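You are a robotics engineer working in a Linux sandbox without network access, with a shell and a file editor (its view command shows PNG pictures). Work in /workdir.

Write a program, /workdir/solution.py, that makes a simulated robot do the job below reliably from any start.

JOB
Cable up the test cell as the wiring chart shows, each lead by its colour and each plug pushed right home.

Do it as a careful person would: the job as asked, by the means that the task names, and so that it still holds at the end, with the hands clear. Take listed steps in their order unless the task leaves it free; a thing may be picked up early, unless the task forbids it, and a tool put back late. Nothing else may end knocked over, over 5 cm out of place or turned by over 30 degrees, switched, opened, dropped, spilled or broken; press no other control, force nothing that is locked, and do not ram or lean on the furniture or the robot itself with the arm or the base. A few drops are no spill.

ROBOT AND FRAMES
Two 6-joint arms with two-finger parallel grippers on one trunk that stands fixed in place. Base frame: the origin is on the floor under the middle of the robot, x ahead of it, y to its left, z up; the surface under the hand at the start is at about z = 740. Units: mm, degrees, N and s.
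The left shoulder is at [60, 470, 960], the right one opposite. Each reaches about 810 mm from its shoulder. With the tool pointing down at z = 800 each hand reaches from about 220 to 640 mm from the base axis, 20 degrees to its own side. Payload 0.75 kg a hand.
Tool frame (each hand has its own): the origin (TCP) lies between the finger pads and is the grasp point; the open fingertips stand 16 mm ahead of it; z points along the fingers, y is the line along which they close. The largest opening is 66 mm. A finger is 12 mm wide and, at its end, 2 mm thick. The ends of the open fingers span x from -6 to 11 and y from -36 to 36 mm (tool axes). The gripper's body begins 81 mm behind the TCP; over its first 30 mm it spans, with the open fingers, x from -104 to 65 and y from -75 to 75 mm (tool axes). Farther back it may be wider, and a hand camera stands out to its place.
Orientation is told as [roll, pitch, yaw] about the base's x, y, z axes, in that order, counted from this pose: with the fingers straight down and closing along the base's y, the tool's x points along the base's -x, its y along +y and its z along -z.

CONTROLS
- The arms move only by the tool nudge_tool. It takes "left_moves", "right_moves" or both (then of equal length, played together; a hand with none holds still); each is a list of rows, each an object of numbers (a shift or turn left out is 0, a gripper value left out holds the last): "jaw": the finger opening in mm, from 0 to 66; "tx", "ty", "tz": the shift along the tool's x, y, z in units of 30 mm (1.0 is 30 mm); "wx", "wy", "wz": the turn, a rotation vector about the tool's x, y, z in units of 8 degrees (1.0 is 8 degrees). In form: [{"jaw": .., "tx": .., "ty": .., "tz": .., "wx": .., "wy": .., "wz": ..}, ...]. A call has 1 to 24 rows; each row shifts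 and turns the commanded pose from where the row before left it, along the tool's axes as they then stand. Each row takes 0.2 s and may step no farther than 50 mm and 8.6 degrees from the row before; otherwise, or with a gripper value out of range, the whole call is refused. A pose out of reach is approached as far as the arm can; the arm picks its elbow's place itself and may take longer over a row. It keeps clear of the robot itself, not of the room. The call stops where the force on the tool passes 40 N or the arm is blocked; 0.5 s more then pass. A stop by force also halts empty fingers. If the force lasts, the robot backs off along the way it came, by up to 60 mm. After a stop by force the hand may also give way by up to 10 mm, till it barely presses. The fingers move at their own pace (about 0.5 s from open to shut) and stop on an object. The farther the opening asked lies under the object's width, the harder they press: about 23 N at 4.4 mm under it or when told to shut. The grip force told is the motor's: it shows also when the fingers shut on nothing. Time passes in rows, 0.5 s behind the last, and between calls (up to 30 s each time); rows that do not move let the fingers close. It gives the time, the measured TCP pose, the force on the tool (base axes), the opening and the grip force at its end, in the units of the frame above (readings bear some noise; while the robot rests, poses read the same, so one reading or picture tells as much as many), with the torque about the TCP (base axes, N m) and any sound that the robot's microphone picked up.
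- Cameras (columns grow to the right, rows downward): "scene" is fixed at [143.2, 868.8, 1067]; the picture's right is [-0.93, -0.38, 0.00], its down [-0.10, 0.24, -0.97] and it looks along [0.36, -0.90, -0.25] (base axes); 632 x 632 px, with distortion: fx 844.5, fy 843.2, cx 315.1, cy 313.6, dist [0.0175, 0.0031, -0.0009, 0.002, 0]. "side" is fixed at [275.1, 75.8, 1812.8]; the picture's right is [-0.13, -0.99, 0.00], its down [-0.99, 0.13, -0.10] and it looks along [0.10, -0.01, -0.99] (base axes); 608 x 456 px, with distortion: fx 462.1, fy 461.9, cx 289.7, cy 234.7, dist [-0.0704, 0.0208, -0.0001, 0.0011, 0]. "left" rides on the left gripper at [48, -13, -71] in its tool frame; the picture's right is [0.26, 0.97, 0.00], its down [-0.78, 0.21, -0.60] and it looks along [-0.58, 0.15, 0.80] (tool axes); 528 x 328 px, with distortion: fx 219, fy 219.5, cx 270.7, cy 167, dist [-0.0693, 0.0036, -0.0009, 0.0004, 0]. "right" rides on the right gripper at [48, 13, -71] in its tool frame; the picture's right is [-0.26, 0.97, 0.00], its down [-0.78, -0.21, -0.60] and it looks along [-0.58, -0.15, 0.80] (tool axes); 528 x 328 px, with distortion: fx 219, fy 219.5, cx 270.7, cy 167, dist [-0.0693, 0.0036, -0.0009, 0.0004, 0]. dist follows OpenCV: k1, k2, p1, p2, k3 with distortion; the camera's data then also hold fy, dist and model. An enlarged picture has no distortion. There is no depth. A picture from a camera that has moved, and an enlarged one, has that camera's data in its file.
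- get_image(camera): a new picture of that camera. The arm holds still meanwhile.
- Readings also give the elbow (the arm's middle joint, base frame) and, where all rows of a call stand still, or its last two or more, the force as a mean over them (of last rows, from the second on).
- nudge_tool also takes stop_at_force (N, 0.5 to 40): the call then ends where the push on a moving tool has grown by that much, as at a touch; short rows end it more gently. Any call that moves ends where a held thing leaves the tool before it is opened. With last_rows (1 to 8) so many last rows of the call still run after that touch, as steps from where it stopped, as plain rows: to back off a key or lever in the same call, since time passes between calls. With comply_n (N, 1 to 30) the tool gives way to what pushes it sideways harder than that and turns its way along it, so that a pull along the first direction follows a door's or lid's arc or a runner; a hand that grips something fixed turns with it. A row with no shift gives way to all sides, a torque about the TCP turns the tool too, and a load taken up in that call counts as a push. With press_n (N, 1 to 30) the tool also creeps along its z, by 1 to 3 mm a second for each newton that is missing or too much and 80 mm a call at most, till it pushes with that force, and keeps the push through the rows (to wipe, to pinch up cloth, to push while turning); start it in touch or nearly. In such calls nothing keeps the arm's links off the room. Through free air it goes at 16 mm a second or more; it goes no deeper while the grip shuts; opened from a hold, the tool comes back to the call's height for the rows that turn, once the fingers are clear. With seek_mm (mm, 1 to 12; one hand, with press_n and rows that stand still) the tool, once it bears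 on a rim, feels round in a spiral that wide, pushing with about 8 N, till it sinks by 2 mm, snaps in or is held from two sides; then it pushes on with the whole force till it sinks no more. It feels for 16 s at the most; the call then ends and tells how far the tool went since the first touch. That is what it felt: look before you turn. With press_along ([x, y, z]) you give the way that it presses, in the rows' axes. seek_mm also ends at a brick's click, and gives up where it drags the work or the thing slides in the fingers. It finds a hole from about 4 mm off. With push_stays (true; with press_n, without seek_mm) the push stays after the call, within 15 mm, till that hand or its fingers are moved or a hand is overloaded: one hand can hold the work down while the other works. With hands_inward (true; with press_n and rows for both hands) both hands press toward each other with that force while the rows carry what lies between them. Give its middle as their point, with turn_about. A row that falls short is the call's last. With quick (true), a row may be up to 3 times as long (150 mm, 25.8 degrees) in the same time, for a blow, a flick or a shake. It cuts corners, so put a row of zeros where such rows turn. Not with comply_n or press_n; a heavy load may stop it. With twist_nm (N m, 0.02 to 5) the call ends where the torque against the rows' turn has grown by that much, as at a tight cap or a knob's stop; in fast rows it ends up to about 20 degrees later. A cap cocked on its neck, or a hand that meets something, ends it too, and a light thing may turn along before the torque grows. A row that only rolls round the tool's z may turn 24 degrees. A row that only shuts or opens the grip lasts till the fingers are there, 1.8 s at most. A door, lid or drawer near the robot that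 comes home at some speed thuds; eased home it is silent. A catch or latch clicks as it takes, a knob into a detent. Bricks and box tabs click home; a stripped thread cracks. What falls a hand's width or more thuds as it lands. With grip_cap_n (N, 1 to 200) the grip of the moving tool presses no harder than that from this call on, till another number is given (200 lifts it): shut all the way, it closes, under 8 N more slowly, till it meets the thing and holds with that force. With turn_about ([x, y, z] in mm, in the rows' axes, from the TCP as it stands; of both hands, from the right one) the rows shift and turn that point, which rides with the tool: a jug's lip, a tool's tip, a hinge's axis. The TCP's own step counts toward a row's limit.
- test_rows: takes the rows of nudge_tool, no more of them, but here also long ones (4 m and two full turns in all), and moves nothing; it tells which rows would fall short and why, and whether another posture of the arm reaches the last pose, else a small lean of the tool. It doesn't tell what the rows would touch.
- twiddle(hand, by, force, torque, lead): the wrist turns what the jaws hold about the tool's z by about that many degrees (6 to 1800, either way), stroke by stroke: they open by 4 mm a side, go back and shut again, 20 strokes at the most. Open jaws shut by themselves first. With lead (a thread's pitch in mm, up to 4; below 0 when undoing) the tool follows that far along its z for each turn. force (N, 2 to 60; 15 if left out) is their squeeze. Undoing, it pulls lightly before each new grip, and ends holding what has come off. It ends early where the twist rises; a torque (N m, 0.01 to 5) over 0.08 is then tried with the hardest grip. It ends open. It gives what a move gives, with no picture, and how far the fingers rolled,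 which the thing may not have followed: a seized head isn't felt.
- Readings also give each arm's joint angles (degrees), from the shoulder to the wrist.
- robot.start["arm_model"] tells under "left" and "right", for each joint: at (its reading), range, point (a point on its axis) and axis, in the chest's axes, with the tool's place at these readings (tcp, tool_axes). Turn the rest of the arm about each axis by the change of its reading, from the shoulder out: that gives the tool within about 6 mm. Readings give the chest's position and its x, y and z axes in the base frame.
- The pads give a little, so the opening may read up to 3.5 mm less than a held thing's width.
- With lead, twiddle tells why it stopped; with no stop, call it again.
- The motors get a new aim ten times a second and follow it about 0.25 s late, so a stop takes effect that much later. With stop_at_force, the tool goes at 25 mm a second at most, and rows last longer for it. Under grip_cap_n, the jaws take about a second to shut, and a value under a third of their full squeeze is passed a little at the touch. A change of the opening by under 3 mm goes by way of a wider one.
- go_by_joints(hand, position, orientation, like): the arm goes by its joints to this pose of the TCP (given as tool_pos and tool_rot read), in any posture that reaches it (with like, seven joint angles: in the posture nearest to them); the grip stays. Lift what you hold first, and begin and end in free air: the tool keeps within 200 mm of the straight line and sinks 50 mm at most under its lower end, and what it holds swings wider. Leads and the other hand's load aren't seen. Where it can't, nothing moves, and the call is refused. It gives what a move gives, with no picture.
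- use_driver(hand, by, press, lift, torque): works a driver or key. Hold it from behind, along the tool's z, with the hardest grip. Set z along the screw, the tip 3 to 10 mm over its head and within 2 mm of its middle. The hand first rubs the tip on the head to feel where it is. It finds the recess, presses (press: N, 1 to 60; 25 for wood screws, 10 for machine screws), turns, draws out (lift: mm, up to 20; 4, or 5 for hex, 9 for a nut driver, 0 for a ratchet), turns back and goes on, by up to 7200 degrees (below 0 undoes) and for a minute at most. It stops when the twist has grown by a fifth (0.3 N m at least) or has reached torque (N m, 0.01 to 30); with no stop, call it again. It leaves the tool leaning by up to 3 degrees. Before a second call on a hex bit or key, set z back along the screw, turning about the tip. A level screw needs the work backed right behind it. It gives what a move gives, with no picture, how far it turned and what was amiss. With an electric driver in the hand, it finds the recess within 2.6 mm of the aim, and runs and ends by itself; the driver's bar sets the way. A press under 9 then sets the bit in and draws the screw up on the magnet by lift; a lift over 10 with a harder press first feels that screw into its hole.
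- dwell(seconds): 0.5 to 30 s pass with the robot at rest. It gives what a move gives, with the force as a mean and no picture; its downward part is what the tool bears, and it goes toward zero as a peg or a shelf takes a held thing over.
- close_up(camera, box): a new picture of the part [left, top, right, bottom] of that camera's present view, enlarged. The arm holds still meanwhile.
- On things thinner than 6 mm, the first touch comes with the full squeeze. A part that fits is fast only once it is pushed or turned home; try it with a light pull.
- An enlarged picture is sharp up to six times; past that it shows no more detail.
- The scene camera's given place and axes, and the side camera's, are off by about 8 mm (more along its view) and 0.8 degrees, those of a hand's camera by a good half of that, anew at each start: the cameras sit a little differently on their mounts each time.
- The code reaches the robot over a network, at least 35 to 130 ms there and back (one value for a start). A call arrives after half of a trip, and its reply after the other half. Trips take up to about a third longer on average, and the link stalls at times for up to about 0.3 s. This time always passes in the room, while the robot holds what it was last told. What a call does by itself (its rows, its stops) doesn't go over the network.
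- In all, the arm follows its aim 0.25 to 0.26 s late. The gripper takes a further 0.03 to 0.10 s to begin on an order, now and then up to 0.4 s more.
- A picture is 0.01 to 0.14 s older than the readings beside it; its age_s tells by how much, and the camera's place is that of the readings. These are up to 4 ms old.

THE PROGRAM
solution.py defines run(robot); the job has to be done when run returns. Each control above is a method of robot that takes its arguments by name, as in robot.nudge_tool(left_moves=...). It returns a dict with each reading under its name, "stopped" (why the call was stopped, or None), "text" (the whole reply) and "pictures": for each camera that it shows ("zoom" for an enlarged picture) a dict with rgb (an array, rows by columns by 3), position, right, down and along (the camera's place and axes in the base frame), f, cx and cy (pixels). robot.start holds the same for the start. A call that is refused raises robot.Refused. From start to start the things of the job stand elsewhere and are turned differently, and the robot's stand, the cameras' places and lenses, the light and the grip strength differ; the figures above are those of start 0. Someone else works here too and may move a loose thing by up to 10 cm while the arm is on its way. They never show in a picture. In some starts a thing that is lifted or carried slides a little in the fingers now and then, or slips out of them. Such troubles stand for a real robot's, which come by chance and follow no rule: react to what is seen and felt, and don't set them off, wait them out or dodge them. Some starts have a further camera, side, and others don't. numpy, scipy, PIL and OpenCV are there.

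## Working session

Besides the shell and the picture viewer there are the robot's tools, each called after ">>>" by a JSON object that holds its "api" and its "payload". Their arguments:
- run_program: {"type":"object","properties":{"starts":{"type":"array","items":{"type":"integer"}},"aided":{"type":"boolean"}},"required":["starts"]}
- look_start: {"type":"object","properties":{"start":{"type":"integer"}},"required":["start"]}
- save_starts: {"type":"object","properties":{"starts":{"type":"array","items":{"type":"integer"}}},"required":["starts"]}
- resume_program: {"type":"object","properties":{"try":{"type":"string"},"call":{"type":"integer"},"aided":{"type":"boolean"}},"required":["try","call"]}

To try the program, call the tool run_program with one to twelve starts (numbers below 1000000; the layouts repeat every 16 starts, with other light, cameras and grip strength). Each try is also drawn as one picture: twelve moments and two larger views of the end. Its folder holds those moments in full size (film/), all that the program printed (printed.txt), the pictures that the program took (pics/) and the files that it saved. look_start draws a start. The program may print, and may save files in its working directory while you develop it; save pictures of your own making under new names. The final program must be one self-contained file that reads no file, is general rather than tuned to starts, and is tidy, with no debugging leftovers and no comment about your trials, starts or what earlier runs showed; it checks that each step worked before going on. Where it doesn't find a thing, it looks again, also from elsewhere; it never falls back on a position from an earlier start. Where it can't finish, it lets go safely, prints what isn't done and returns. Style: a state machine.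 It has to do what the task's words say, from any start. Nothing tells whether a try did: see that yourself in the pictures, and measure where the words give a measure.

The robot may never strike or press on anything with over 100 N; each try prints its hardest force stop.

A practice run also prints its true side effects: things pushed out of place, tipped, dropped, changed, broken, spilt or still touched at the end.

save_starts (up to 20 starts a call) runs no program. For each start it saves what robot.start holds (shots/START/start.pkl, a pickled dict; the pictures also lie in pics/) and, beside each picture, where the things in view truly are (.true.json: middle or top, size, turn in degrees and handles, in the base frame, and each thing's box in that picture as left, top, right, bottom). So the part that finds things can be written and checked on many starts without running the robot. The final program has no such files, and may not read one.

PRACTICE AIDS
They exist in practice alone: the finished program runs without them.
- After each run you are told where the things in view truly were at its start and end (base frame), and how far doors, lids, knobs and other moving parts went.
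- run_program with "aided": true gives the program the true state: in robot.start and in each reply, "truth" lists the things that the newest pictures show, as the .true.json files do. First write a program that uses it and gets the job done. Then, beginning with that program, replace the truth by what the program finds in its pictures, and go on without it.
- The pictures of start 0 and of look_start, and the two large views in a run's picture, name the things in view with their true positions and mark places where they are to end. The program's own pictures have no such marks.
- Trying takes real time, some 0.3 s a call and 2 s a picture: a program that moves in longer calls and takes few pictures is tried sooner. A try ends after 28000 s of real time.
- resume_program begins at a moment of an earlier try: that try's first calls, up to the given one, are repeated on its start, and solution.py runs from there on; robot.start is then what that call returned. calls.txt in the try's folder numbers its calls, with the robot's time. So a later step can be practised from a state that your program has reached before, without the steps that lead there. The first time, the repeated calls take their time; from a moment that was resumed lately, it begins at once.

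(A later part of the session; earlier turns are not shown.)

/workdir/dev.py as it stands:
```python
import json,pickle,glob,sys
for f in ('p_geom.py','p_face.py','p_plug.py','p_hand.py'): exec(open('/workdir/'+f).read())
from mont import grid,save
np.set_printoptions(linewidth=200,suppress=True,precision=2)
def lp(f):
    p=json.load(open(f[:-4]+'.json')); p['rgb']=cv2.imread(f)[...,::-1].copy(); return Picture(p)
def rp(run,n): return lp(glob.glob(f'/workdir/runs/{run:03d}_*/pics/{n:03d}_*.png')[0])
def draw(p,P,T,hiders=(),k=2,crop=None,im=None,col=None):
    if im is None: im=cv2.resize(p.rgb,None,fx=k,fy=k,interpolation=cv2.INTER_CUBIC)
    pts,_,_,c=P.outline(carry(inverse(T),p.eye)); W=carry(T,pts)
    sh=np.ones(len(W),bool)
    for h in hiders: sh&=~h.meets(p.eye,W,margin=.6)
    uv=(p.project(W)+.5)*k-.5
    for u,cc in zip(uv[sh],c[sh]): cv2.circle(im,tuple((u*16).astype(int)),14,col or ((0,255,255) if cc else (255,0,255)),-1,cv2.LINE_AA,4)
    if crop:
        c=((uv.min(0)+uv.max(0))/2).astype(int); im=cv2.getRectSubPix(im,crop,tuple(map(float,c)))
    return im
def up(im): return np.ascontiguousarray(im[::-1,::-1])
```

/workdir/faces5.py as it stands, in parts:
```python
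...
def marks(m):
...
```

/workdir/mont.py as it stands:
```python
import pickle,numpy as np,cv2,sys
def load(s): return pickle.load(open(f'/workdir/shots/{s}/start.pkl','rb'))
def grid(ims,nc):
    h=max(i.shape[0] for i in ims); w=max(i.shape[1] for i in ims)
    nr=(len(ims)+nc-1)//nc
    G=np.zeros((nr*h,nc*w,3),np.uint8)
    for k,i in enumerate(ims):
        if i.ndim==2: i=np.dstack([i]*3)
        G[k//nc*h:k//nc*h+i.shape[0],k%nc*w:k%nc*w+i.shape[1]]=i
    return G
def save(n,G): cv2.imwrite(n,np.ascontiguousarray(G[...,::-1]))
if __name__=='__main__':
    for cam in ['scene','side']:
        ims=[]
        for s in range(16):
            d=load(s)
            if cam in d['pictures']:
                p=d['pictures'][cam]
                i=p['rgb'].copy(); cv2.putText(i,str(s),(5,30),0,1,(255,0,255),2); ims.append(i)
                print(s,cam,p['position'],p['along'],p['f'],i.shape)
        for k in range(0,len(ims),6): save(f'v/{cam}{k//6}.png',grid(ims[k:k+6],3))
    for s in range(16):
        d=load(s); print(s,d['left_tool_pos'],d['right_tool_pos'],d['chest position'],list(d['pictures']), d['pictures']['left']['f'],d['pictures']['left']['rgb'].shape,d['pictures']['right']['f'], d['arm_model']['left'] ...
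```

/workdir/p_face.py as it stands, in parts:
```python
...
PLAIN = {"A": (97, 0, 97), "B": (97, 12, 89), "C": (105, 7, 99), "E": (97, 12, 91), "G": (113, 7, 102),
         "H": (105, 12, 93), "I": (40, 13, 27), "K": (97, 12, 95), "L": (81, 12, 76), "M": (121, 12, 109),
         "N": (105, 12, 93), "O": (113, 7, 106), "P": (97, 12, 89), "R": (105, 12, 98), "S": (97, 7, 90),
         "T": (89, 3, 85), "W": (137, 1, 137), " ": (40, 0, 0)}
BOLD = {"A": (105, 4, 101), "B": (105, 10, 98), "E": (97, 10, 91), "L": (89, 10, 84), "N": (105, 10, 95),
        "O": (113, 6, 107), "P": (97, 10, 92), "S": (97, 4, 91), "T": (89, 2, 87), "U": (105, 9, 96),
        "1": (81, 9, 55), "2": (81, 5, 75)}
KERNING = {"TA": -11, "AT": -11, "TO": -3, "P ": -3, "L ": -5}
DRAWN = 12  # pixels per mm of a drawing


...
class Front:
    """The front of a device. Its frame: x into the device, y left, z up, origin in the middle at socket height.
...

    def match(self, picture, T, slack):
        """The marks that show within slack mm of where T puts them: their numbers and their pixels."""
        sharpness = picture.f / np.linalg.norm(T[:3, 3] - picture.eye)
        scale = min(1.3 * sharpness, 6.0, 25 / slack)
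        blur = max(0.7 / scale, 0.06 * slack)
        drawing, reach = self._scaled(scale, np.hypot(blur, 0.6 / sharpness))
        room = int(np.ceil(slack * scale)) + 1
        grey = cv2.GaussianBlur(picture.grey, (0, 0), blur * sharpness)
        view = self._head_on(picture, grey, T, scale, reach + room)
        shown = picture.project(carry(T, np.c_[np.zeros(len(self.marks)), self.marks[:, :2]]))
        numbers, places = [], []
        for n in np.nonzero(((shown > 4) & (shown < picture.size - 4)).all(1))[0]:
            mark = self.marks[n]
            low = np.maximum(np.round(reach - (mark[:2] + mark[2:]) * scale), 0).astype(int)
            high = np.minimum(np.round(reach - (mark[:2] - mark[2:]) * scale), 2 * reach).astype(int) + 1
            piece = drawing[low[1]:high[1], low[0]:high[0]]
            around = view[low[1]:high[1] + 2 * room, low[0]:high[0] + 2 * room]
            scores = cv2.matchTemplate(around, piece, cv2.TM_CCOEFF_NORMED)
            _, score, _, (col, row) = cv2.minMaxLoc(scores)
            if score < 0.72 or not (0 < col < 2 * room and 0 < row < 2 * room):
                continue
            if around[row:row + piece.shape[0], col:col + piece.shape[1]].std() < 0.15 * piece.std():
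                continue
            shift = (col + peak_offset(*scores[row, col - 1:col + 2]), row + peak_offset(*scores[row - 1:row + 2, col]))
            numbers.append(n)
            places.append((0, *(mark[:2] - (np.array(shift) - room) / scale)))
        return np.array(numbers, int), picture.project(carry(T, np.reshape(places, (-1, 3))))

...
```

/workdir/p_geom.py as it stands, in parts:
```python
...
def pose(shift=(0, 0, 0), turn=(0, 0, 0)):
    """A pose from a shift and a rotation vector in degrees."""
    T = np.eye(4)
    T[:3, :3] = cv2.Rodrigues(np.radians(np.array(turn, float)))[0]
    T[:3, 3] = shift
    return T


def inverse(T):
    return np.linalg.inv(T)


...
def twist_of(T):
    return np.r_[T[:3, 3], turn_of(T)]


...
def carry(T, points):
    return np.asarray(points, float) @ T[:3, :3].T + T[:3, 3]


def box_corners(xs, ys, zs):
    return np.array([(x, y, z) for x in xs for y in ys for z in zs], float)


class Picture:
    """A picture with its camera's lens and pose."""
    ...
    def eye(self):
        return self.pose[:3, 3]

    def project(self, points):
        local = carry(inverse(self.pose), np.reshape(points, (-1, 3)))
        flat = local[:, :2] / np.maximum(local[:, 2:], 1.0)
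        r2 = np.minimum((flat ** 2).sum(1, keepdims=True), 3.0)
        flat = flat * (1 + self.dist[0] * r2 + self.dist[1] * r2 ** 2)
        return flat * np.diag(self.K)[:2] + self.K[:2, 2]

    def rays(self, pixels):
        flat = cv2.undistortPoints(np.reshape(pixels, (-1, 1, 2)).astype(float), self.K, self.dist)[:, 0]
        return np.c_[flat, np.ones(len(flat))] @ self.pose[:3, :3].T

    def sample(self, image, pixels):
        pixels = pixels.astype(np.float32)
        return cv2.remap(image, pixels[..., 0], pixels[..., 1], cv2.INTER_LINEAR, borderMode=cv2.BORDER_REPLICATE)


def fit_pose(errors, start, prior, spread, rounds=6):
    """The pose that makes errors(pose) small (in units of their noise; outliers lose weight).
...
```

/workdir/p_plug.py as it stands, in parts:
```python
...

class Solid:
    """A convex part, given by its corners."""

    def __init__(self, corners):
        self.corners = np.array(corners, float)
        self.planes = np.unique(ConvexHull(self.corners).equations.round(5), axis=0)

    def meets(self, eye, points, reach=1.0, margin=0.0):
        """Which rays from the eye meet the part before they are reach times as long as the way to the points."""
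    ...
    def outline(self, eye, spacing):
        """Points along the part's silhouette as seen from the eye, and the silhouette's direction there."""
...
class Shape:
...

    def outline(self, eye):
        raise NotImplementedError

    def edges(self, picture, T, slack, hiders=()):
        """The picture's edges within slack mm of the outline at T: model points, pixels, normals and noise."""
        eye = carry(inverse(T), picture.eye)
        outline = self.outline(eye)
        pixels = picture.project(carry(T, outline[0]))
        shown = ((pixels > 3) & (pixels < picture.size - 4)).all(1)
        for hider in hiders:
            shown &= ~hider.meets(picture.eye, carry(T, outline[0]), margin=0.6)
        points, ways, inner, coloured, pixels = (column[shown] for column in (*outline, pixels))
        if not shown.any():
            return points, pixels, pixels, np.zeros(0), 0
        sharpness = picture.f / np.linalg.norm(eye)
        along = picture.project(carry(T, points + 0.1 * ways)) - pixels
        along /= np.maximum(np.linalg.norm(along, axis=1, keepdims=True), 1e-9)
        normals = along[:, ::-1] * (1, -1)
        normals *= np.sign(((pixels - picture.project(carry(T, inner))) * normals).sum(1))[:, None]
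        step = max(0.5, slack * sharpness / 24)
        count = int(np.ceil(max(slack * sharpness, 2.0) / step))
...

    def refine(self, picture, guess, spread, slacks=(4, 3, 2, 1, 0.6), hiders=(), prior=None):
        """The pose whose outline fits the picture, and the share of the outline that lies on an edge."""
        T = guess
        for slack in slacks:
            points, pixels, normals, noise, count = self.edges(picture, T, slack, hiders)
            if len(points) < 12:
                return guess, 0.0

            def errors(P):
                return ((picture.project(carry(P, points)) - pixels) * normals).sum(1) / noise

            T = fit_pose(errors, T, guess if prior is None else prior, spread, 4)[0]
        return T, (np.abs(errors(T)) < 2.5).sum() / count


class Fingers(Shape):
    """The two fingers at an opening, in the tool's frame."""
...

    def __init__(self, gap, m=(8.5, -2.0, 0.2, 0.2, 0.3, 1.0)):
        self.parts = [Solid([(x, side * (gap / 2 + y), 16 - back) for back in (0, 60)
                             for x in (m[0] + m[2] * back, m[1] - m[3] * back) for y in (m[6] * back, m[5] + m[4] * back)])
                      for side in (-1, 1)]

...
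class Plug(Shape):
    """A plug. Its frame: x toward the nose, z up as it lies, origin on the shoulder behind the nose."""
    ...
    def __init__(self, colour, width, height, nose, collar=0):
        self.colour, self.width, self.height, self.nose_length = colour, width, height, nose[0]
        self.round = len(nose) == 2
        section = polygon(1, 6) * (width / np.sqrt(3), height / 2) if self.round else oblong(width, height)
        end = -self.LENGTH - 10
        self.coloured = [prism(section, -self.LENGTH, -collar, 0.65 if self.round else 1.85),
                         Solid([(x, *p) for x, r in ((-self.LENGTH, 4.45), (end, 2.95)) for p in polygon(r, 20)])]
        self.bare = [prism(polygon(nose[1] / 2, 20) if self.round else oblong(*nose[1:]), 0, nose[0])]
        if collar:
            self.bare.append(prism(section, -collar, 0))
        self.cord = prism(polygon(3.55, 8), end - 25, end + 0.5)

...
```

View /workdir/v/m.png

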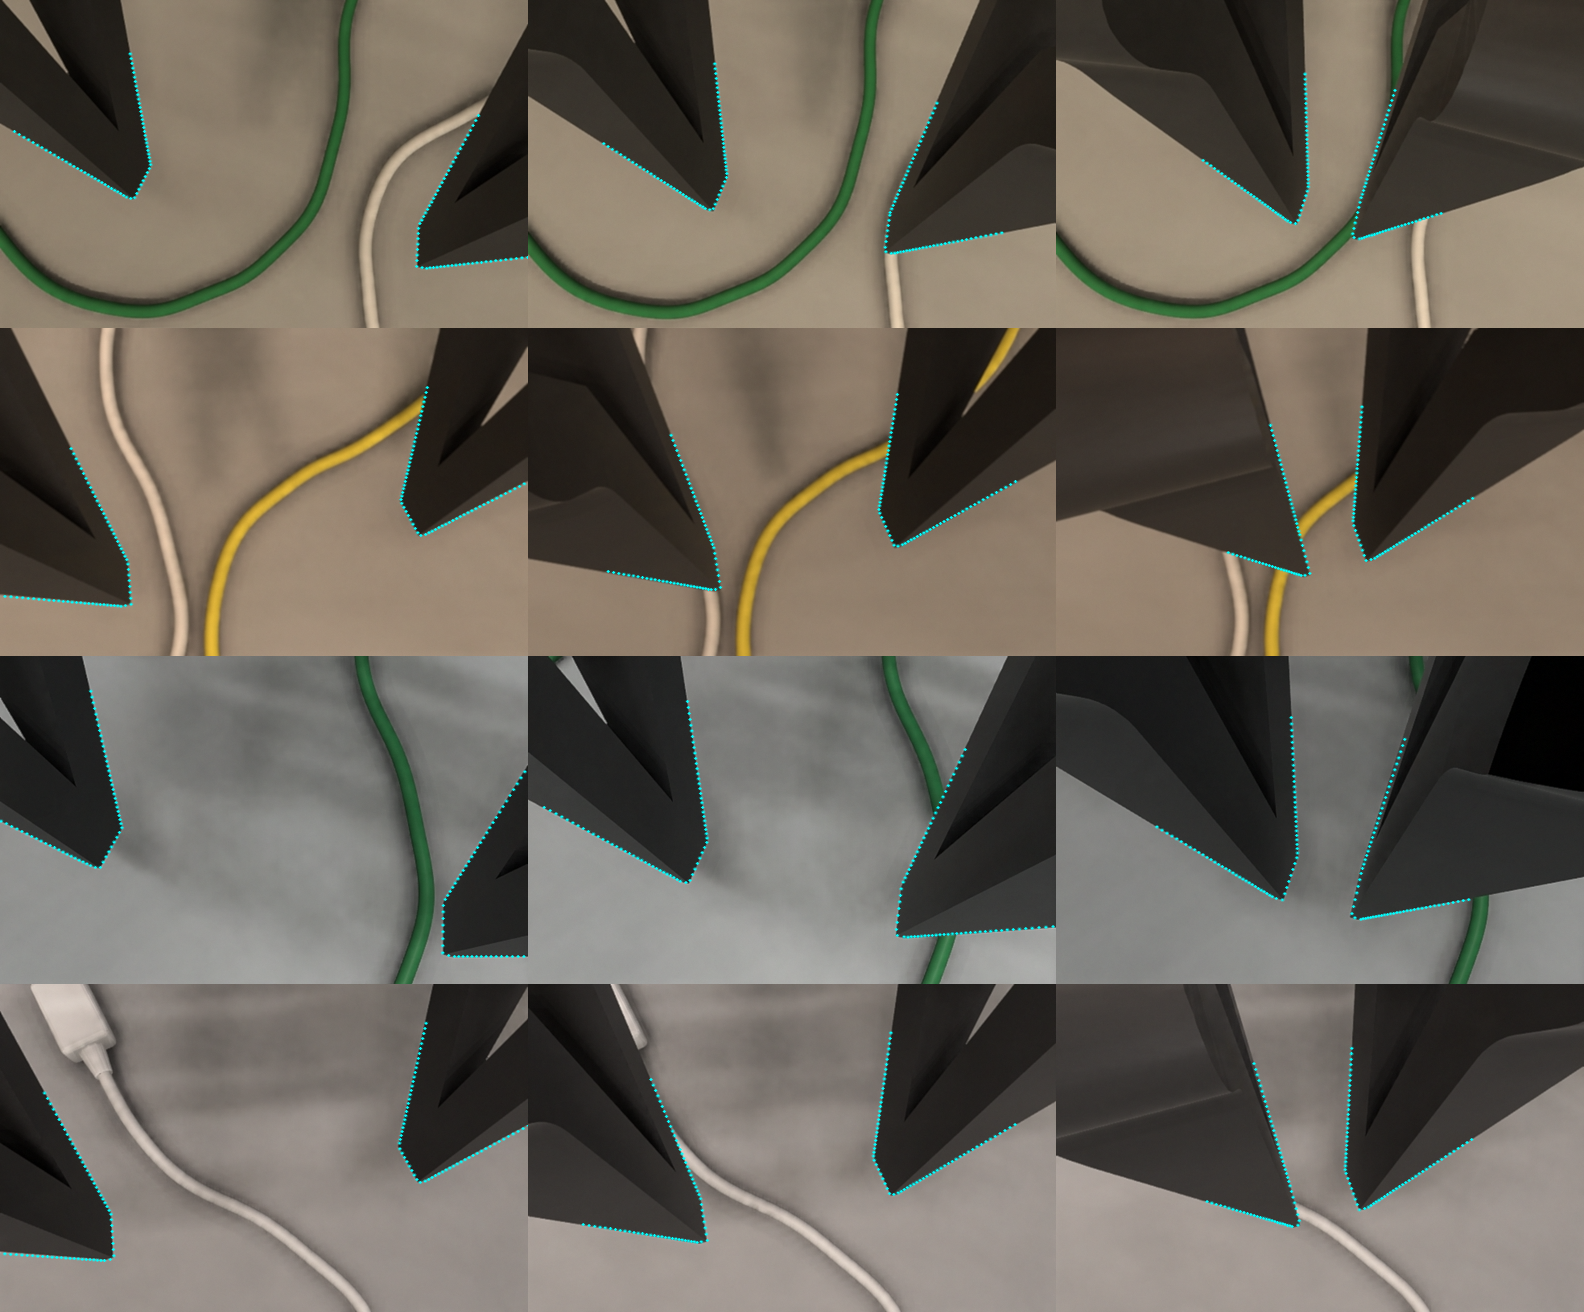

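```bash
cd /workdir && python - <<'E'
s=open('p_plug.py').read()
a=s.index('    def __init__(self, gap, m=');b=s.index('    def outline(self, eye):\n        points, ways = (np.con')
s=s[:a]+'''    def __init__(self, gap):
        self.parts = [Solid([(x, side * (gap / 2 + y), 16 - back) for back in (0, 60)
                             for x in (8.5 + 0.198 * back, -1.43 - 0.364 * back)
                             for y in (0.103 * back, 1.72 + 0.448 * back)]) for side in (-1, 1)]

'''+s[b:]
open('p_plug.py','w').write(s)
E
cat > fing3.py <<'E'
from dev import *
import time
R0=np.diag([-1.,1.,-1.])
def toolpose(r,s):
    T=pose(r[s+'_tool_pos']);T[:3,:3]=Rotation.from_euler('xyz',r[s+'_tool_rot'],degrees=True).as_matrix()@R0;return T
for s in range(16):
    d=pickle.load(open(f'shots/{s}/start.pkl','rb'))
    for side in('left','right'):
        p=Picture(d['pictures'][side]);p.pose=inverse(toolpose(d,side))@p.pose
        t=time.time();T,q=Fingers(d[side+'_finger_gap']).refine(p,np.eye(4),(6,6,6,.2,.2,.2),(12,10,7,5,3,2,1))
        print(s,side,twist_of(T),round(q,2),'eye',carry(inverse(T),p.eye),round(p.f),round(time.time()-t,2))
E
python fing3.py
```

```text
0 left [-1.61 -3.23  0.44  0.25  0.01 -0.01] 0.95 eye [ 50.3  -10.01 -72.35] 219 0.07
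0 right [ 1.96 -2.82 -0.7  -0.32 -0.02  0.47] 0.88 eye [ 46.13  14.85 -70.88] 219 0.06
1 left [-0.67 -0.15  2.34 -0.27  0.2   0.86] 0.99 eye [ 48.17 -13.03 -74.1 ] 219 0.06
1 right [-0.31  0.74  2.82  0.08  0.24 -0.32] 0.89 eye [ 49.15  13.14 -74.18] 219 0.06
2 left [ 2.21 -1.48 -1.96  0.03  0.12  0.32] 1.0 eye [ 45.74 -11.89 -69.7 ] 219 0.06
2 right [ 0.65  4.   -2.2   0.07  0.49 -0.3 ] 0.99 eye [ 47.38   9.77 -69.24] 219 0.07
3 left [  8.67  -3.33 -12.57   0.31  -0.26   0.16] 1.0 eye [ 39.12  -9.09 -59.2 ] 219 0.08
3 right [ 3.23 -0.01 -5.9   0.03 -0.15 -0.1 ] 1.0 eye [ 45.45  12.57 -65.94] 219 0.08
4 left [-1.6  -1.54  3.1   0.32 -0.06 -0.24] 1.0 eye [ 49.26 -11.81 -75.17] 219 0.07
4 right [ 7.11  0.54 -4.27 -0.2   0.29 -0.31] 0.99 eye [ 40.32  13.15 -67.37] 219 0.06
5 left [-3.54 -1.41  0.79  0.21  0.24  0.17] 0.99 eye [ 50.99 -11.69 -72.59] 219 0.06
5 right [-2.47 -0.15  8.2  -0.11  0.06  0.39] 1.0 eye [ 50.67  13.9  -80.19] 219 0.06
6 left [ 1.28  3.86  0.64  0.09  0.15 -0.01] 0.99 eye [ 46.92 -15.98 -72.52] 219 0.06
6 right [ 1.76 -2.02 -2.98 -0.26  0.15  0.23] 0.94 eye [ 47.76  14.63 -68.56] 219 0.06
7 left [-3.12  0.55  2.82  0.06 -0.13  0.34] 0.89 eye [ 50.9  -14.39 -74.94] 219 0.06
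7 right [ 1.93  3.51 -2.58 -0.08  0.04 -0.31] 1.0 eye [ 45.33   9.8  -69.43] 219 0.06
8 left [ 0.37  1.73 -2.42  0.16  0.12  0.05] 0.97 eye [ 47.64 -15.45 -69.39] 219 0.06
8 right [-1.87  1.06  6.49 -0.08  0.   -0.28] 0.86 eye [ 49.41  12.7  -78.03] 219 0.06
9 left [-5.82 -0.06  6.4  -0.01 -0.15  0.19] 1.0 eye [ 53.58 -12.12 -78.38] 219 0.06
9 right [-1.32 -2.23  6.18 -0.13  0.17  0.12] 0.99 eye [ 50.33  14.79 -77.43] 219 0.07
10 left [ 1.34 -2.61 -5.3   0.18  0.18  0.11] 1.0 eye [ 47.45 -10.47 -66.39] 219 0.07
10 right [ 3.99 -4.9   1.89 -0.08 -0.08  0.09] 0.98 eye [ 43.52  16.85 -73.74] 219 0.06
11 left [ 2.54 -3.48 -4.96  0.16  0.21  0.07] 1.0 eye [ 45.1   -9.55 -66.62] 219 0.07
11 right [ 5.9  -1.44  1.01 -0.18 -0.   -0.1 ] 0.96 eye [ 41.87  15.33 -72.74] 219 0.06
12 left [-2.05  1.12 -6.65  0.24  0.01 -0.1 ] 0.95 eye [ 50.67 -13.62 -65.29] 219 0.06
12 right [ 4.34 -0.31 -2.83  0.08  0.07 -0.28] 0.96 eye [ 44.28  11.81 -68.58] 219 0.06
13 left [ 2.3  -1.94 -2.33  0.23  0.02 -0.08] 1.0 eye [ 46.14 -11.39 -69.46] 219 0.06
13 right [-1.53  0.11  2.58 -0.04  0.08 -0.17] 0.98 eye [ 49.    12.37 -74.27] 219 0.06
14 left [-0.57 -1.61 -3.71 -0.09  0.12  0.47] 1.0 eye [ 49.13 -11.43 -68.11] 219 0.06
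14 right [-0.15  0.27  6.22  0.24  0.09 -0.78] 0.97 eye [ 47.77  11.81 -78.13] 219 0.06
15 left [-5.78 -0.15  6.23 -0.01 -0.09  0.3 ] 0.98 eye [ 54.28 -12.5  -78.75] 219 0.06
15 right [-6.65 -3.71  1.41 -0.06  0.14  0.07] 0.95 eye [ 55.23  15.58 -73.32] 219 0.06
```

```bash
cd /workdir && python - <<'E'
s=open('p_face.py').read()
s=s.replace('''    def match(self, picture, T, slack):
        """The marks that show within slack mm of where T puts them: their numbers and their pixels."""
''','''    def match(self, picture, T, slack, hiders):
        """The marks that show within slack mm of where T puts them: their numbers and their pixels."""
''')
s=s.replace('''        shown = picture.project(carry(T, np.c_[np.zeros(len(self.marks)), self.marks[:, :2]]))
        numbers, places = [], []
        for n in np.nonzero(((shown > 4) & (shown < picture.size - 4)).all(1))[0]:
''','''        shown = np.ones(len(self.marks), bool)
        for corner in ((-1, -1), (-1, 1), (1, -1), (1, 1)):
            points = carry(T, np.c_[np.zeros(len(shown)), self.marks[:, :2] + 0.7 * self.marks[:, 2:] * corner])
            shown &= picture.shows(points, hiders)
        numbers, places = [], []
        for n in np.nonzero(shown)[0]:
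''')
a=s.index('    def refine(')
s=s[:a]+'''    def refine(self, picture, guess, spread, slacks=(4, 2, 1, 0.7), hiders=(), about=0.0):
        """The pose that fits the marks in the picture, and the marks that agree with it.

        The guess is held with that spread about the point of the front at y = about.
        """
        T = guess
        pivot = pose((0, about, 0))
        noise = np.hypot(0.08 * picture.f / np.linalg.norm((guess @ pivot)[:3, 3] - picture.eye), 0.15)
        for slack in slacks:
            numbers, pixels = self.match(picture, T, slack, hiders)
            if len(numbers) < 3:
                return guess, numbers[:0]
            points = np.c_[np.zeros(len(numbers)), self.marks[numbers, :2] - (about, 0)]

            def errors(P):
                return (picture.project(carry(P, points)) - pixels).ravel() / noise

            T = fit_pose(errors, T @ pivot, guess @ pivot, spread)[0] @ inverse(pivot)
        return T, numbers[np.hypot(*errors(T @ pivot).reshape(-1, 2).T) < 3.5]
'''
s=s.replace('''DRAWN = 12  # pixels per mm of a drawing
''','''SOCKET_SIZE = {"round": (9.95, 9.95), "usb": (13.9, 6.28), "lan": (13.3, 8.63), "spare": (13.6, 9.71)}
SOCKET_RIM = 0.8
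DRAWN = 12  # pixels per mm of a drawing
''')
open('p_face.py','w').write(s)
s=open('p_geom.py').read()
s=s.replace('''    def rays(self, pixels):''','''    def shows(self, points, hiders=()):
        """Which points lie in the picture and behind none of the hiders."""
        pixels = self.project(points)
        shown = ((pixels > 3) & (pixels < self.size - 4)).all(1)
        for hider in hiders:
            shown &= ~hider.meets(self.eye, points, margin=0.6)
        return shown

    def rays(self, pixels):''')
open('p_geom.py','w').write(s)
s=open('p_plug.py').read()
s=s.replace('''        pixels = picture.project(carry(T, outline[0]))
        shown = ((pixels > 3) & (pixels < picture.size - 4)).all(1)
        for hider in hiders:
            shown &= ~hider.meets(picture.eye, carry(T, outline[0]), margin=0.6)
        points, ways, inner, coloured, pixels = (column[shown] for column in (*outline, pixels))
''','''        shown = picture.shows(carry(T, outline[0]), hiders)
        points, ways, inner, coloured = (column[shown] for column in outline)
        pixels = picture.project(carry(T, points))
''')
s+='''
    def corners(self):
        return box_corners([-self.LENGTH - 10, self.nose_length], [-self.width / 2, self.width / 2],
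                           [-self.height / 2, self.height / 2])

    def _pattern(self, heading):
        """A filter that answers to the plug as seen from above, at one pixel per mm about its shoulder."""
        x, y = carry(pose(turn=(0, 0, -heading)), box_corners(range(-54, 55), range(-54, 55), [0]))[:, :2].T
        y, half, front = np.abs(y), self.width / 2, -self.collar
        body = (x < front - 1) & (x > 1 - self.LENGTH) & (y < half - 1)
        cord = (x < -self.LENGTH) & (x > -self.LENGTH - 18) & (y < 2.5)
        flanks = (x < front) & (x > -self.LENGTH) & (y > half + 3) & (y < half + 6)
        flanks |= (x < -self.LENGTH - 5) & (x > -self.LENGTH - 14) & (y > 6) & (y < 10)
        ahead = (x > front + 4) & (x < front + 20) & (y < half)
        pattern = body / body.sum() + 0.3 * cord / cord.sum() - 0.6 * flanks / flanks.sum() - 0.4 * ahead / ahead.sum()
        return pattern.reshape(109, 109).astype(np.float32)

    def sightings(self, picture, row, reach):
        """Likely places of such plugs on the table within reach (x and y ranges in the row's frame), best first."""
        xs, ys = (np.arange(*span) for span in reach)
        points = carry(row, box_corners(xs, ys, [TABLE + self.height / 2 - row[2, 3]]))
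        pixels = picture.project(points).reshape(len(xs), len(ys), 2)
        rgb = picture.sample(picture.rgb, pixels).astype(np.float32) + 4
        shown = picture.shows(points).reshape(len(xs), len(ys))
        if shown.mean() < 0.02:
            return []
        share = colour_share(rgb, shown, self.colour)
        headings = np.arange(-180, 180, 10)
        answers = np.array([cv2.filter2D(share, -1, self._pattern(h), borderType=cv2.BORDER_CONSTANT) for h in headings])
        best = answers.max(0)
        found = []
        while best.max() > 0.72 and len(found) < 6:
            i, j = np.unravel_index(best.argmax(), best.shape)
            T = row @ pose((xs[i], ys[j], TABLE + self.height / 2 - row[2, 3]), (0, 0, headings[answers[:, i, j].argmax()]))
            found.append((T, float(best[i, j])))
            middle = carry(inverse(row) @ T, (-self.LENGTH / 2, 0, 0))
            turned = np.radians(headings[answers.argmax(0)])
            best[np.hypot(xs[:, None] - self.LENGTH / 2 * np.cos(turned) - middle[0],
                          ys - self.LENGTH / 2 * np.sin(turned) - middle[1]) < 14] = 0
        return found
'''
s=s.replace('''        self.colour, self.width, self.height, self.nose_length = colour, width, height, nose[0]
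''','''        self.colour, self.width, self.height = colour, width, height
        self.nose_length, self.collar = nose[0], collar
''')
s=s.replace('''class Solid:''','''def colour_share(rgb, shown, colour):
    """How much each pixel of a view of the table is of a lead's colour, 0 to 1."""
    grey = rgb.mean(2)
    lit = shown & (grey > 0.6 * np.percentile(grey[shown], 75))
    r, g, b = np.moveaxis(rgb / np.median(rgb[lit], 0), 2, 0)
    if colour == "white":
        table = cv2.medianBlur(np.where(lit, np.clip(100 * g, 0, 255), 100).astype(np.uint8), 51) / 100
        share = (np.minimum(np.minimum(r, g), b) / table - 1.06) / 0.14
    else:
        excess, full = {"red": (r - 1.3 * g, 0.25), "green": (g - np.maximum(r, b), 0.17),
                        "yellow": (np.minimum(r, g) - b, 0.2)}[colour]
        share = (excess / (r + g + b + 0.15) / full - 0.15) / 0.85
    return (np.clip(share, 0, 1) * shown).astype(np.float32)


class Solid:''')
open('p_plug.py','w').write(s)
E
cat > p_cell.py <<'E'

# ---------------------------------------------------------------------------------------------
# The test cell
# ---------------------------------------------------------------------------------------------

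TABLE = 740.0
SOCKET_LEVEL = TABLE + 40

FRONTS = {
    "stop station": Front(74, (130, 25), [("STOP", BOLD, 0.13, 17.49, 11.19), ("STOP STATION", PLAIN, -0.11, -29.65, 6.12)],
                          {"STOP": (0, "round")}),
    "enabling switch": Front(76.6, (170, 25), [("ENABLE", BOLD, 0.29, 19.31, 7.75),
                                               ("ENABLING SWITCH", PLAIN, -0.07, -28.95, 5.02)], {"ENABLE": (0, "round")}),
    "controller": Front(235.7, (40, 200), [("ENABLE", BOLD, 85.3, 19.22, 7.79), ("STOP", BOLD, 30.11, 17.43, 11.34),
                                           ("LAN", BOLD, -29.72, 17.18, 11.67), ("USB", BOLD, -84.79, 17.39, 11.32),
                                           ("CELL CONTROLLER", PLAIN, 0.25, -31.33, 9.37)],
                        {"ENABLE": (85, "round"), "STOP": (30, "round"), "LAN": (-30, "lan"), "USB": (-85, "usb")}),
    "cell camera": Front(69.4, (90, 200), [("USB", BOLD, 0.35, 17.54, 11.4), ("CELL CAMERA", PLAIN, 0.32, -29.53, 5.85)],
                         {"USB": (0, "usb")}),
    "network switch": Front(126.8, (55, 200), [("1", BOLD, 32.45, 17.5, 12.12), ("2", BOLD, -31.4, 17.37, 12.11),
                                               ("NETWORK SWITCH", PLAIN, 0.49, -30.8, 8.25)],
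                            {"1": (32, "spare"), "2": (-32, "lan")}),
}

PLUGS = {
    "red": Plug("red", 13, 15.3, (10.8, 8.2), collar=8),
    "green": Plug("green", 13, 15.3, (10.8, 8.2), collar=8),
    "white": Plug("white", 17, 11.95, (11, 11.75, 4.8)),
    "yellow": Plug("yellow", 15, 11.65, (12, 11.3, 6.4)),
}

# The wiring chart, with the hand on whose side each lead runs. Short leads come first: the long ones pass over them.
WIRING = [
    ("green", "left", ("controller", "ENABLE"), ("enabling switch", "ENABLE")),
    ("red", "left", ("controller", "STOP"), ("stop station", "STOP")),
    ("white", "right", ("controller", "USB"), ("cell camera", "USB")),
    ("yellow", "right", ("controller", "LAN"), ("network switch", "2")),
]
E
sed -i "s/'p_plug.py','p_hand.py')/'p_plug.py','p_cell.py','p_hand.py')/" dev.py
cat > find1.py <<'E'
from dev import *
import time
ims=[]
for s in range(16):
    d=pickle.load(open(f'shots/{s}/start.pkl','rb'))
    for side,cols in(('left',('red','green')),('right',('white','yellow'))):
        p=Picture(d['pictures'][side]); im=p.rgb.copy(); out=[]
        for c in cols:
            t=time.time();f=PLUGS[c].sightings(p,pose((530,0,780),(0,0,-8)),((-330,-10),(-450,450)))
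            out.append((c,[round(q,2) for T,q in f],round(time.time()-t,2)))
            for T,q in f:
                a,b=p.project(carry(T,[(-28,0,0),(12,0,0)])).astype(int); cv2.arrowedLine(im,tuple(a),tuple(b),(255,0,255) if q>.9 else (0,0,255),1)
        print(s,out); ims.append(up(im)[100:])
save('v/m.png',grid(ims,4))
E
python find1.py
```

```text
0 [('red', [1.25, 1.18, 0.99, 0.98], 1.05), ('green', [1.11, 1.08, 0.91, 0.91], 0.96)]
0 [('white', [1.28, 0.89], 0.83), ('yellow', [1.21, 1.18, 0.94, 0.89, 0.73, 0.72], 0.98)]
1 [('red', [1.22, 1.19, 0.98, 0.97], 0.97), ('green', [1.07, 1.05, 0.88, 0.85], 0.92)]
1 [('white', [1.27, 1.23, 0.87, 0.85], 0.9), ('yellow', [1.17, 1.14, 0.85, 0.82, 0.73], 1.01)]
2 [('red', [1.2, 1.01], 0.82), ('green', [1.15, 1.13, 0.94, 0.92], 0.93)]
2 [('white', [1.26, 1.0, 0.85], 0.97), ('yellow', [1.24, 1.21, 0.95, 0.92, 0.74, 0.72], 1.0)]
3 [('red', [1.15, 1.0, 0.74], 0.87), ('green', [1.01, 1.0, 0.87, 0.86], 0.99)]
3 [('white', [1.27, 1.24, 0.87, 0.86], 0.94), ('yellow', [1.14, 1.03, 0.86, 0.83, 0.73], 0.96)]
4 [('red', [1.21, 1.18, 1.01, 0.99], 0.92), ('green', [1.02, 0.98, 0.83, 0.81], 0.93)]
4 [('white', [1.28, 1.21, 0.88, 0.84, 0.75], 1.04), ('yellow', [1.2, 1.16, 0.88, 0.88, 0.74], 0.96)]
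5 [('red', [1.19, 1.15, 1.01, 0.97], 0.94), ('green', [1.11, 1.08, 0.91, 0.91], 0.93)]
5 [('white', [1.29, 0.91], 0.85), ('yellow', [], 0.81)]
6 [('red', [1.18, 1.03], 0.88), ('green', [1.04, 0.88, 0.88, 0.74], 0.95)]
6 [('white', [1.25, 1.21, 0.88, 0.84], 1.04), ('yellow', [1.18, 1.16, 0.91, 0.9, 0.74, 0.72], 1.01)]
7 [('red', [1.2, 1.18, 1.02, 1.0], 0.9), ('green', [1.05, 0.87], 0.82)]
7 [('white', [1.27, 1.25, 0.87, 0.84], 0.92), ('yellow', [1.24, 1.22, 0.92, 0.88], 0.96)]
8 [('red', [1.14, 1.0], 0.82), ('green', [1.0, 0.85], 0.83)]
8 [('white', [1.27, 1.26, 0.86, 0.85], 0.97), ('yellow', [1.19, 1.14, 0.82, 0.8], 0.9)]
9 [('red', [], 0.75), ('green', [1.14, 1.09, 0.96, 0.91], 1.28)]
9 [('white', [1.22, 1.03, 0.87, 0.84], 0.96), ('yellow', [1.22, 1.13, 0.96, 0.91, 0.73], 1.06)]
10 [('red', [1.19, 1.0], 0.87), ('green', [0.99, 0.96, 0.84, 0.83], 1.0)]
10 [('white', [1.24, 0.85, 0.8], 0.93), ('yellow', [1.17, 1.05, 0.86, 0.75], 0.94)]
11 [('red', [1.26, 1.05, 0.75], 1.02), ('green', [1.11, 1.08, 0.91, 0.9], 0.94)]
11 [('white', [1.28, 1.24, 0.9, 0.87], 0.94), ('yellow', [1.17, 1.16, 0.85, 0.84, 0.73], 1.03)]
12 [('red', [1.2, 1.18, 0.98, 0.98], 0.92), ('green', [1.07, 1.01, 0.9, 0.85], 0.93)]
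12 [('white', [1.27, 1.23, 0.92, 0.86], 0.94), ('yellow', [1.22, 1.15, 0.89, 0.87], 0.88)]
13 [('red', [1.24, 1.02], 0.87), ('green', [1.12, 1.1, 0.94, 0.92], 0.89)]
13 [('white', [1.27, 1.26, 0.88, 0.85], 0.88), ('yellow', [1.2, 1.16, 0.87, 0.86], 0.92)]
14 [('red', [1.15, 1.1, 0.93, 0.93], 0.85), ('green', [1.12, 1.05, 0.9, 0.86], 0.88)]
14 [('white', [1.29, 1.28, 0.9, 0.9], 0.91), ('yellow', [1.14, 1.12, 0.84, 0.83], 0.75)]
15 [('red', [1.13, 1.12, 0.99, 0.98], 0.83), ('green', [1.01, 0.97, 0.88, 0.87], 0.95)]
15 [('white', [1.29, 0.89], 0.81), ('yellow', [1.19, 1.17, 0.9, 0.88], 0.9)]
```

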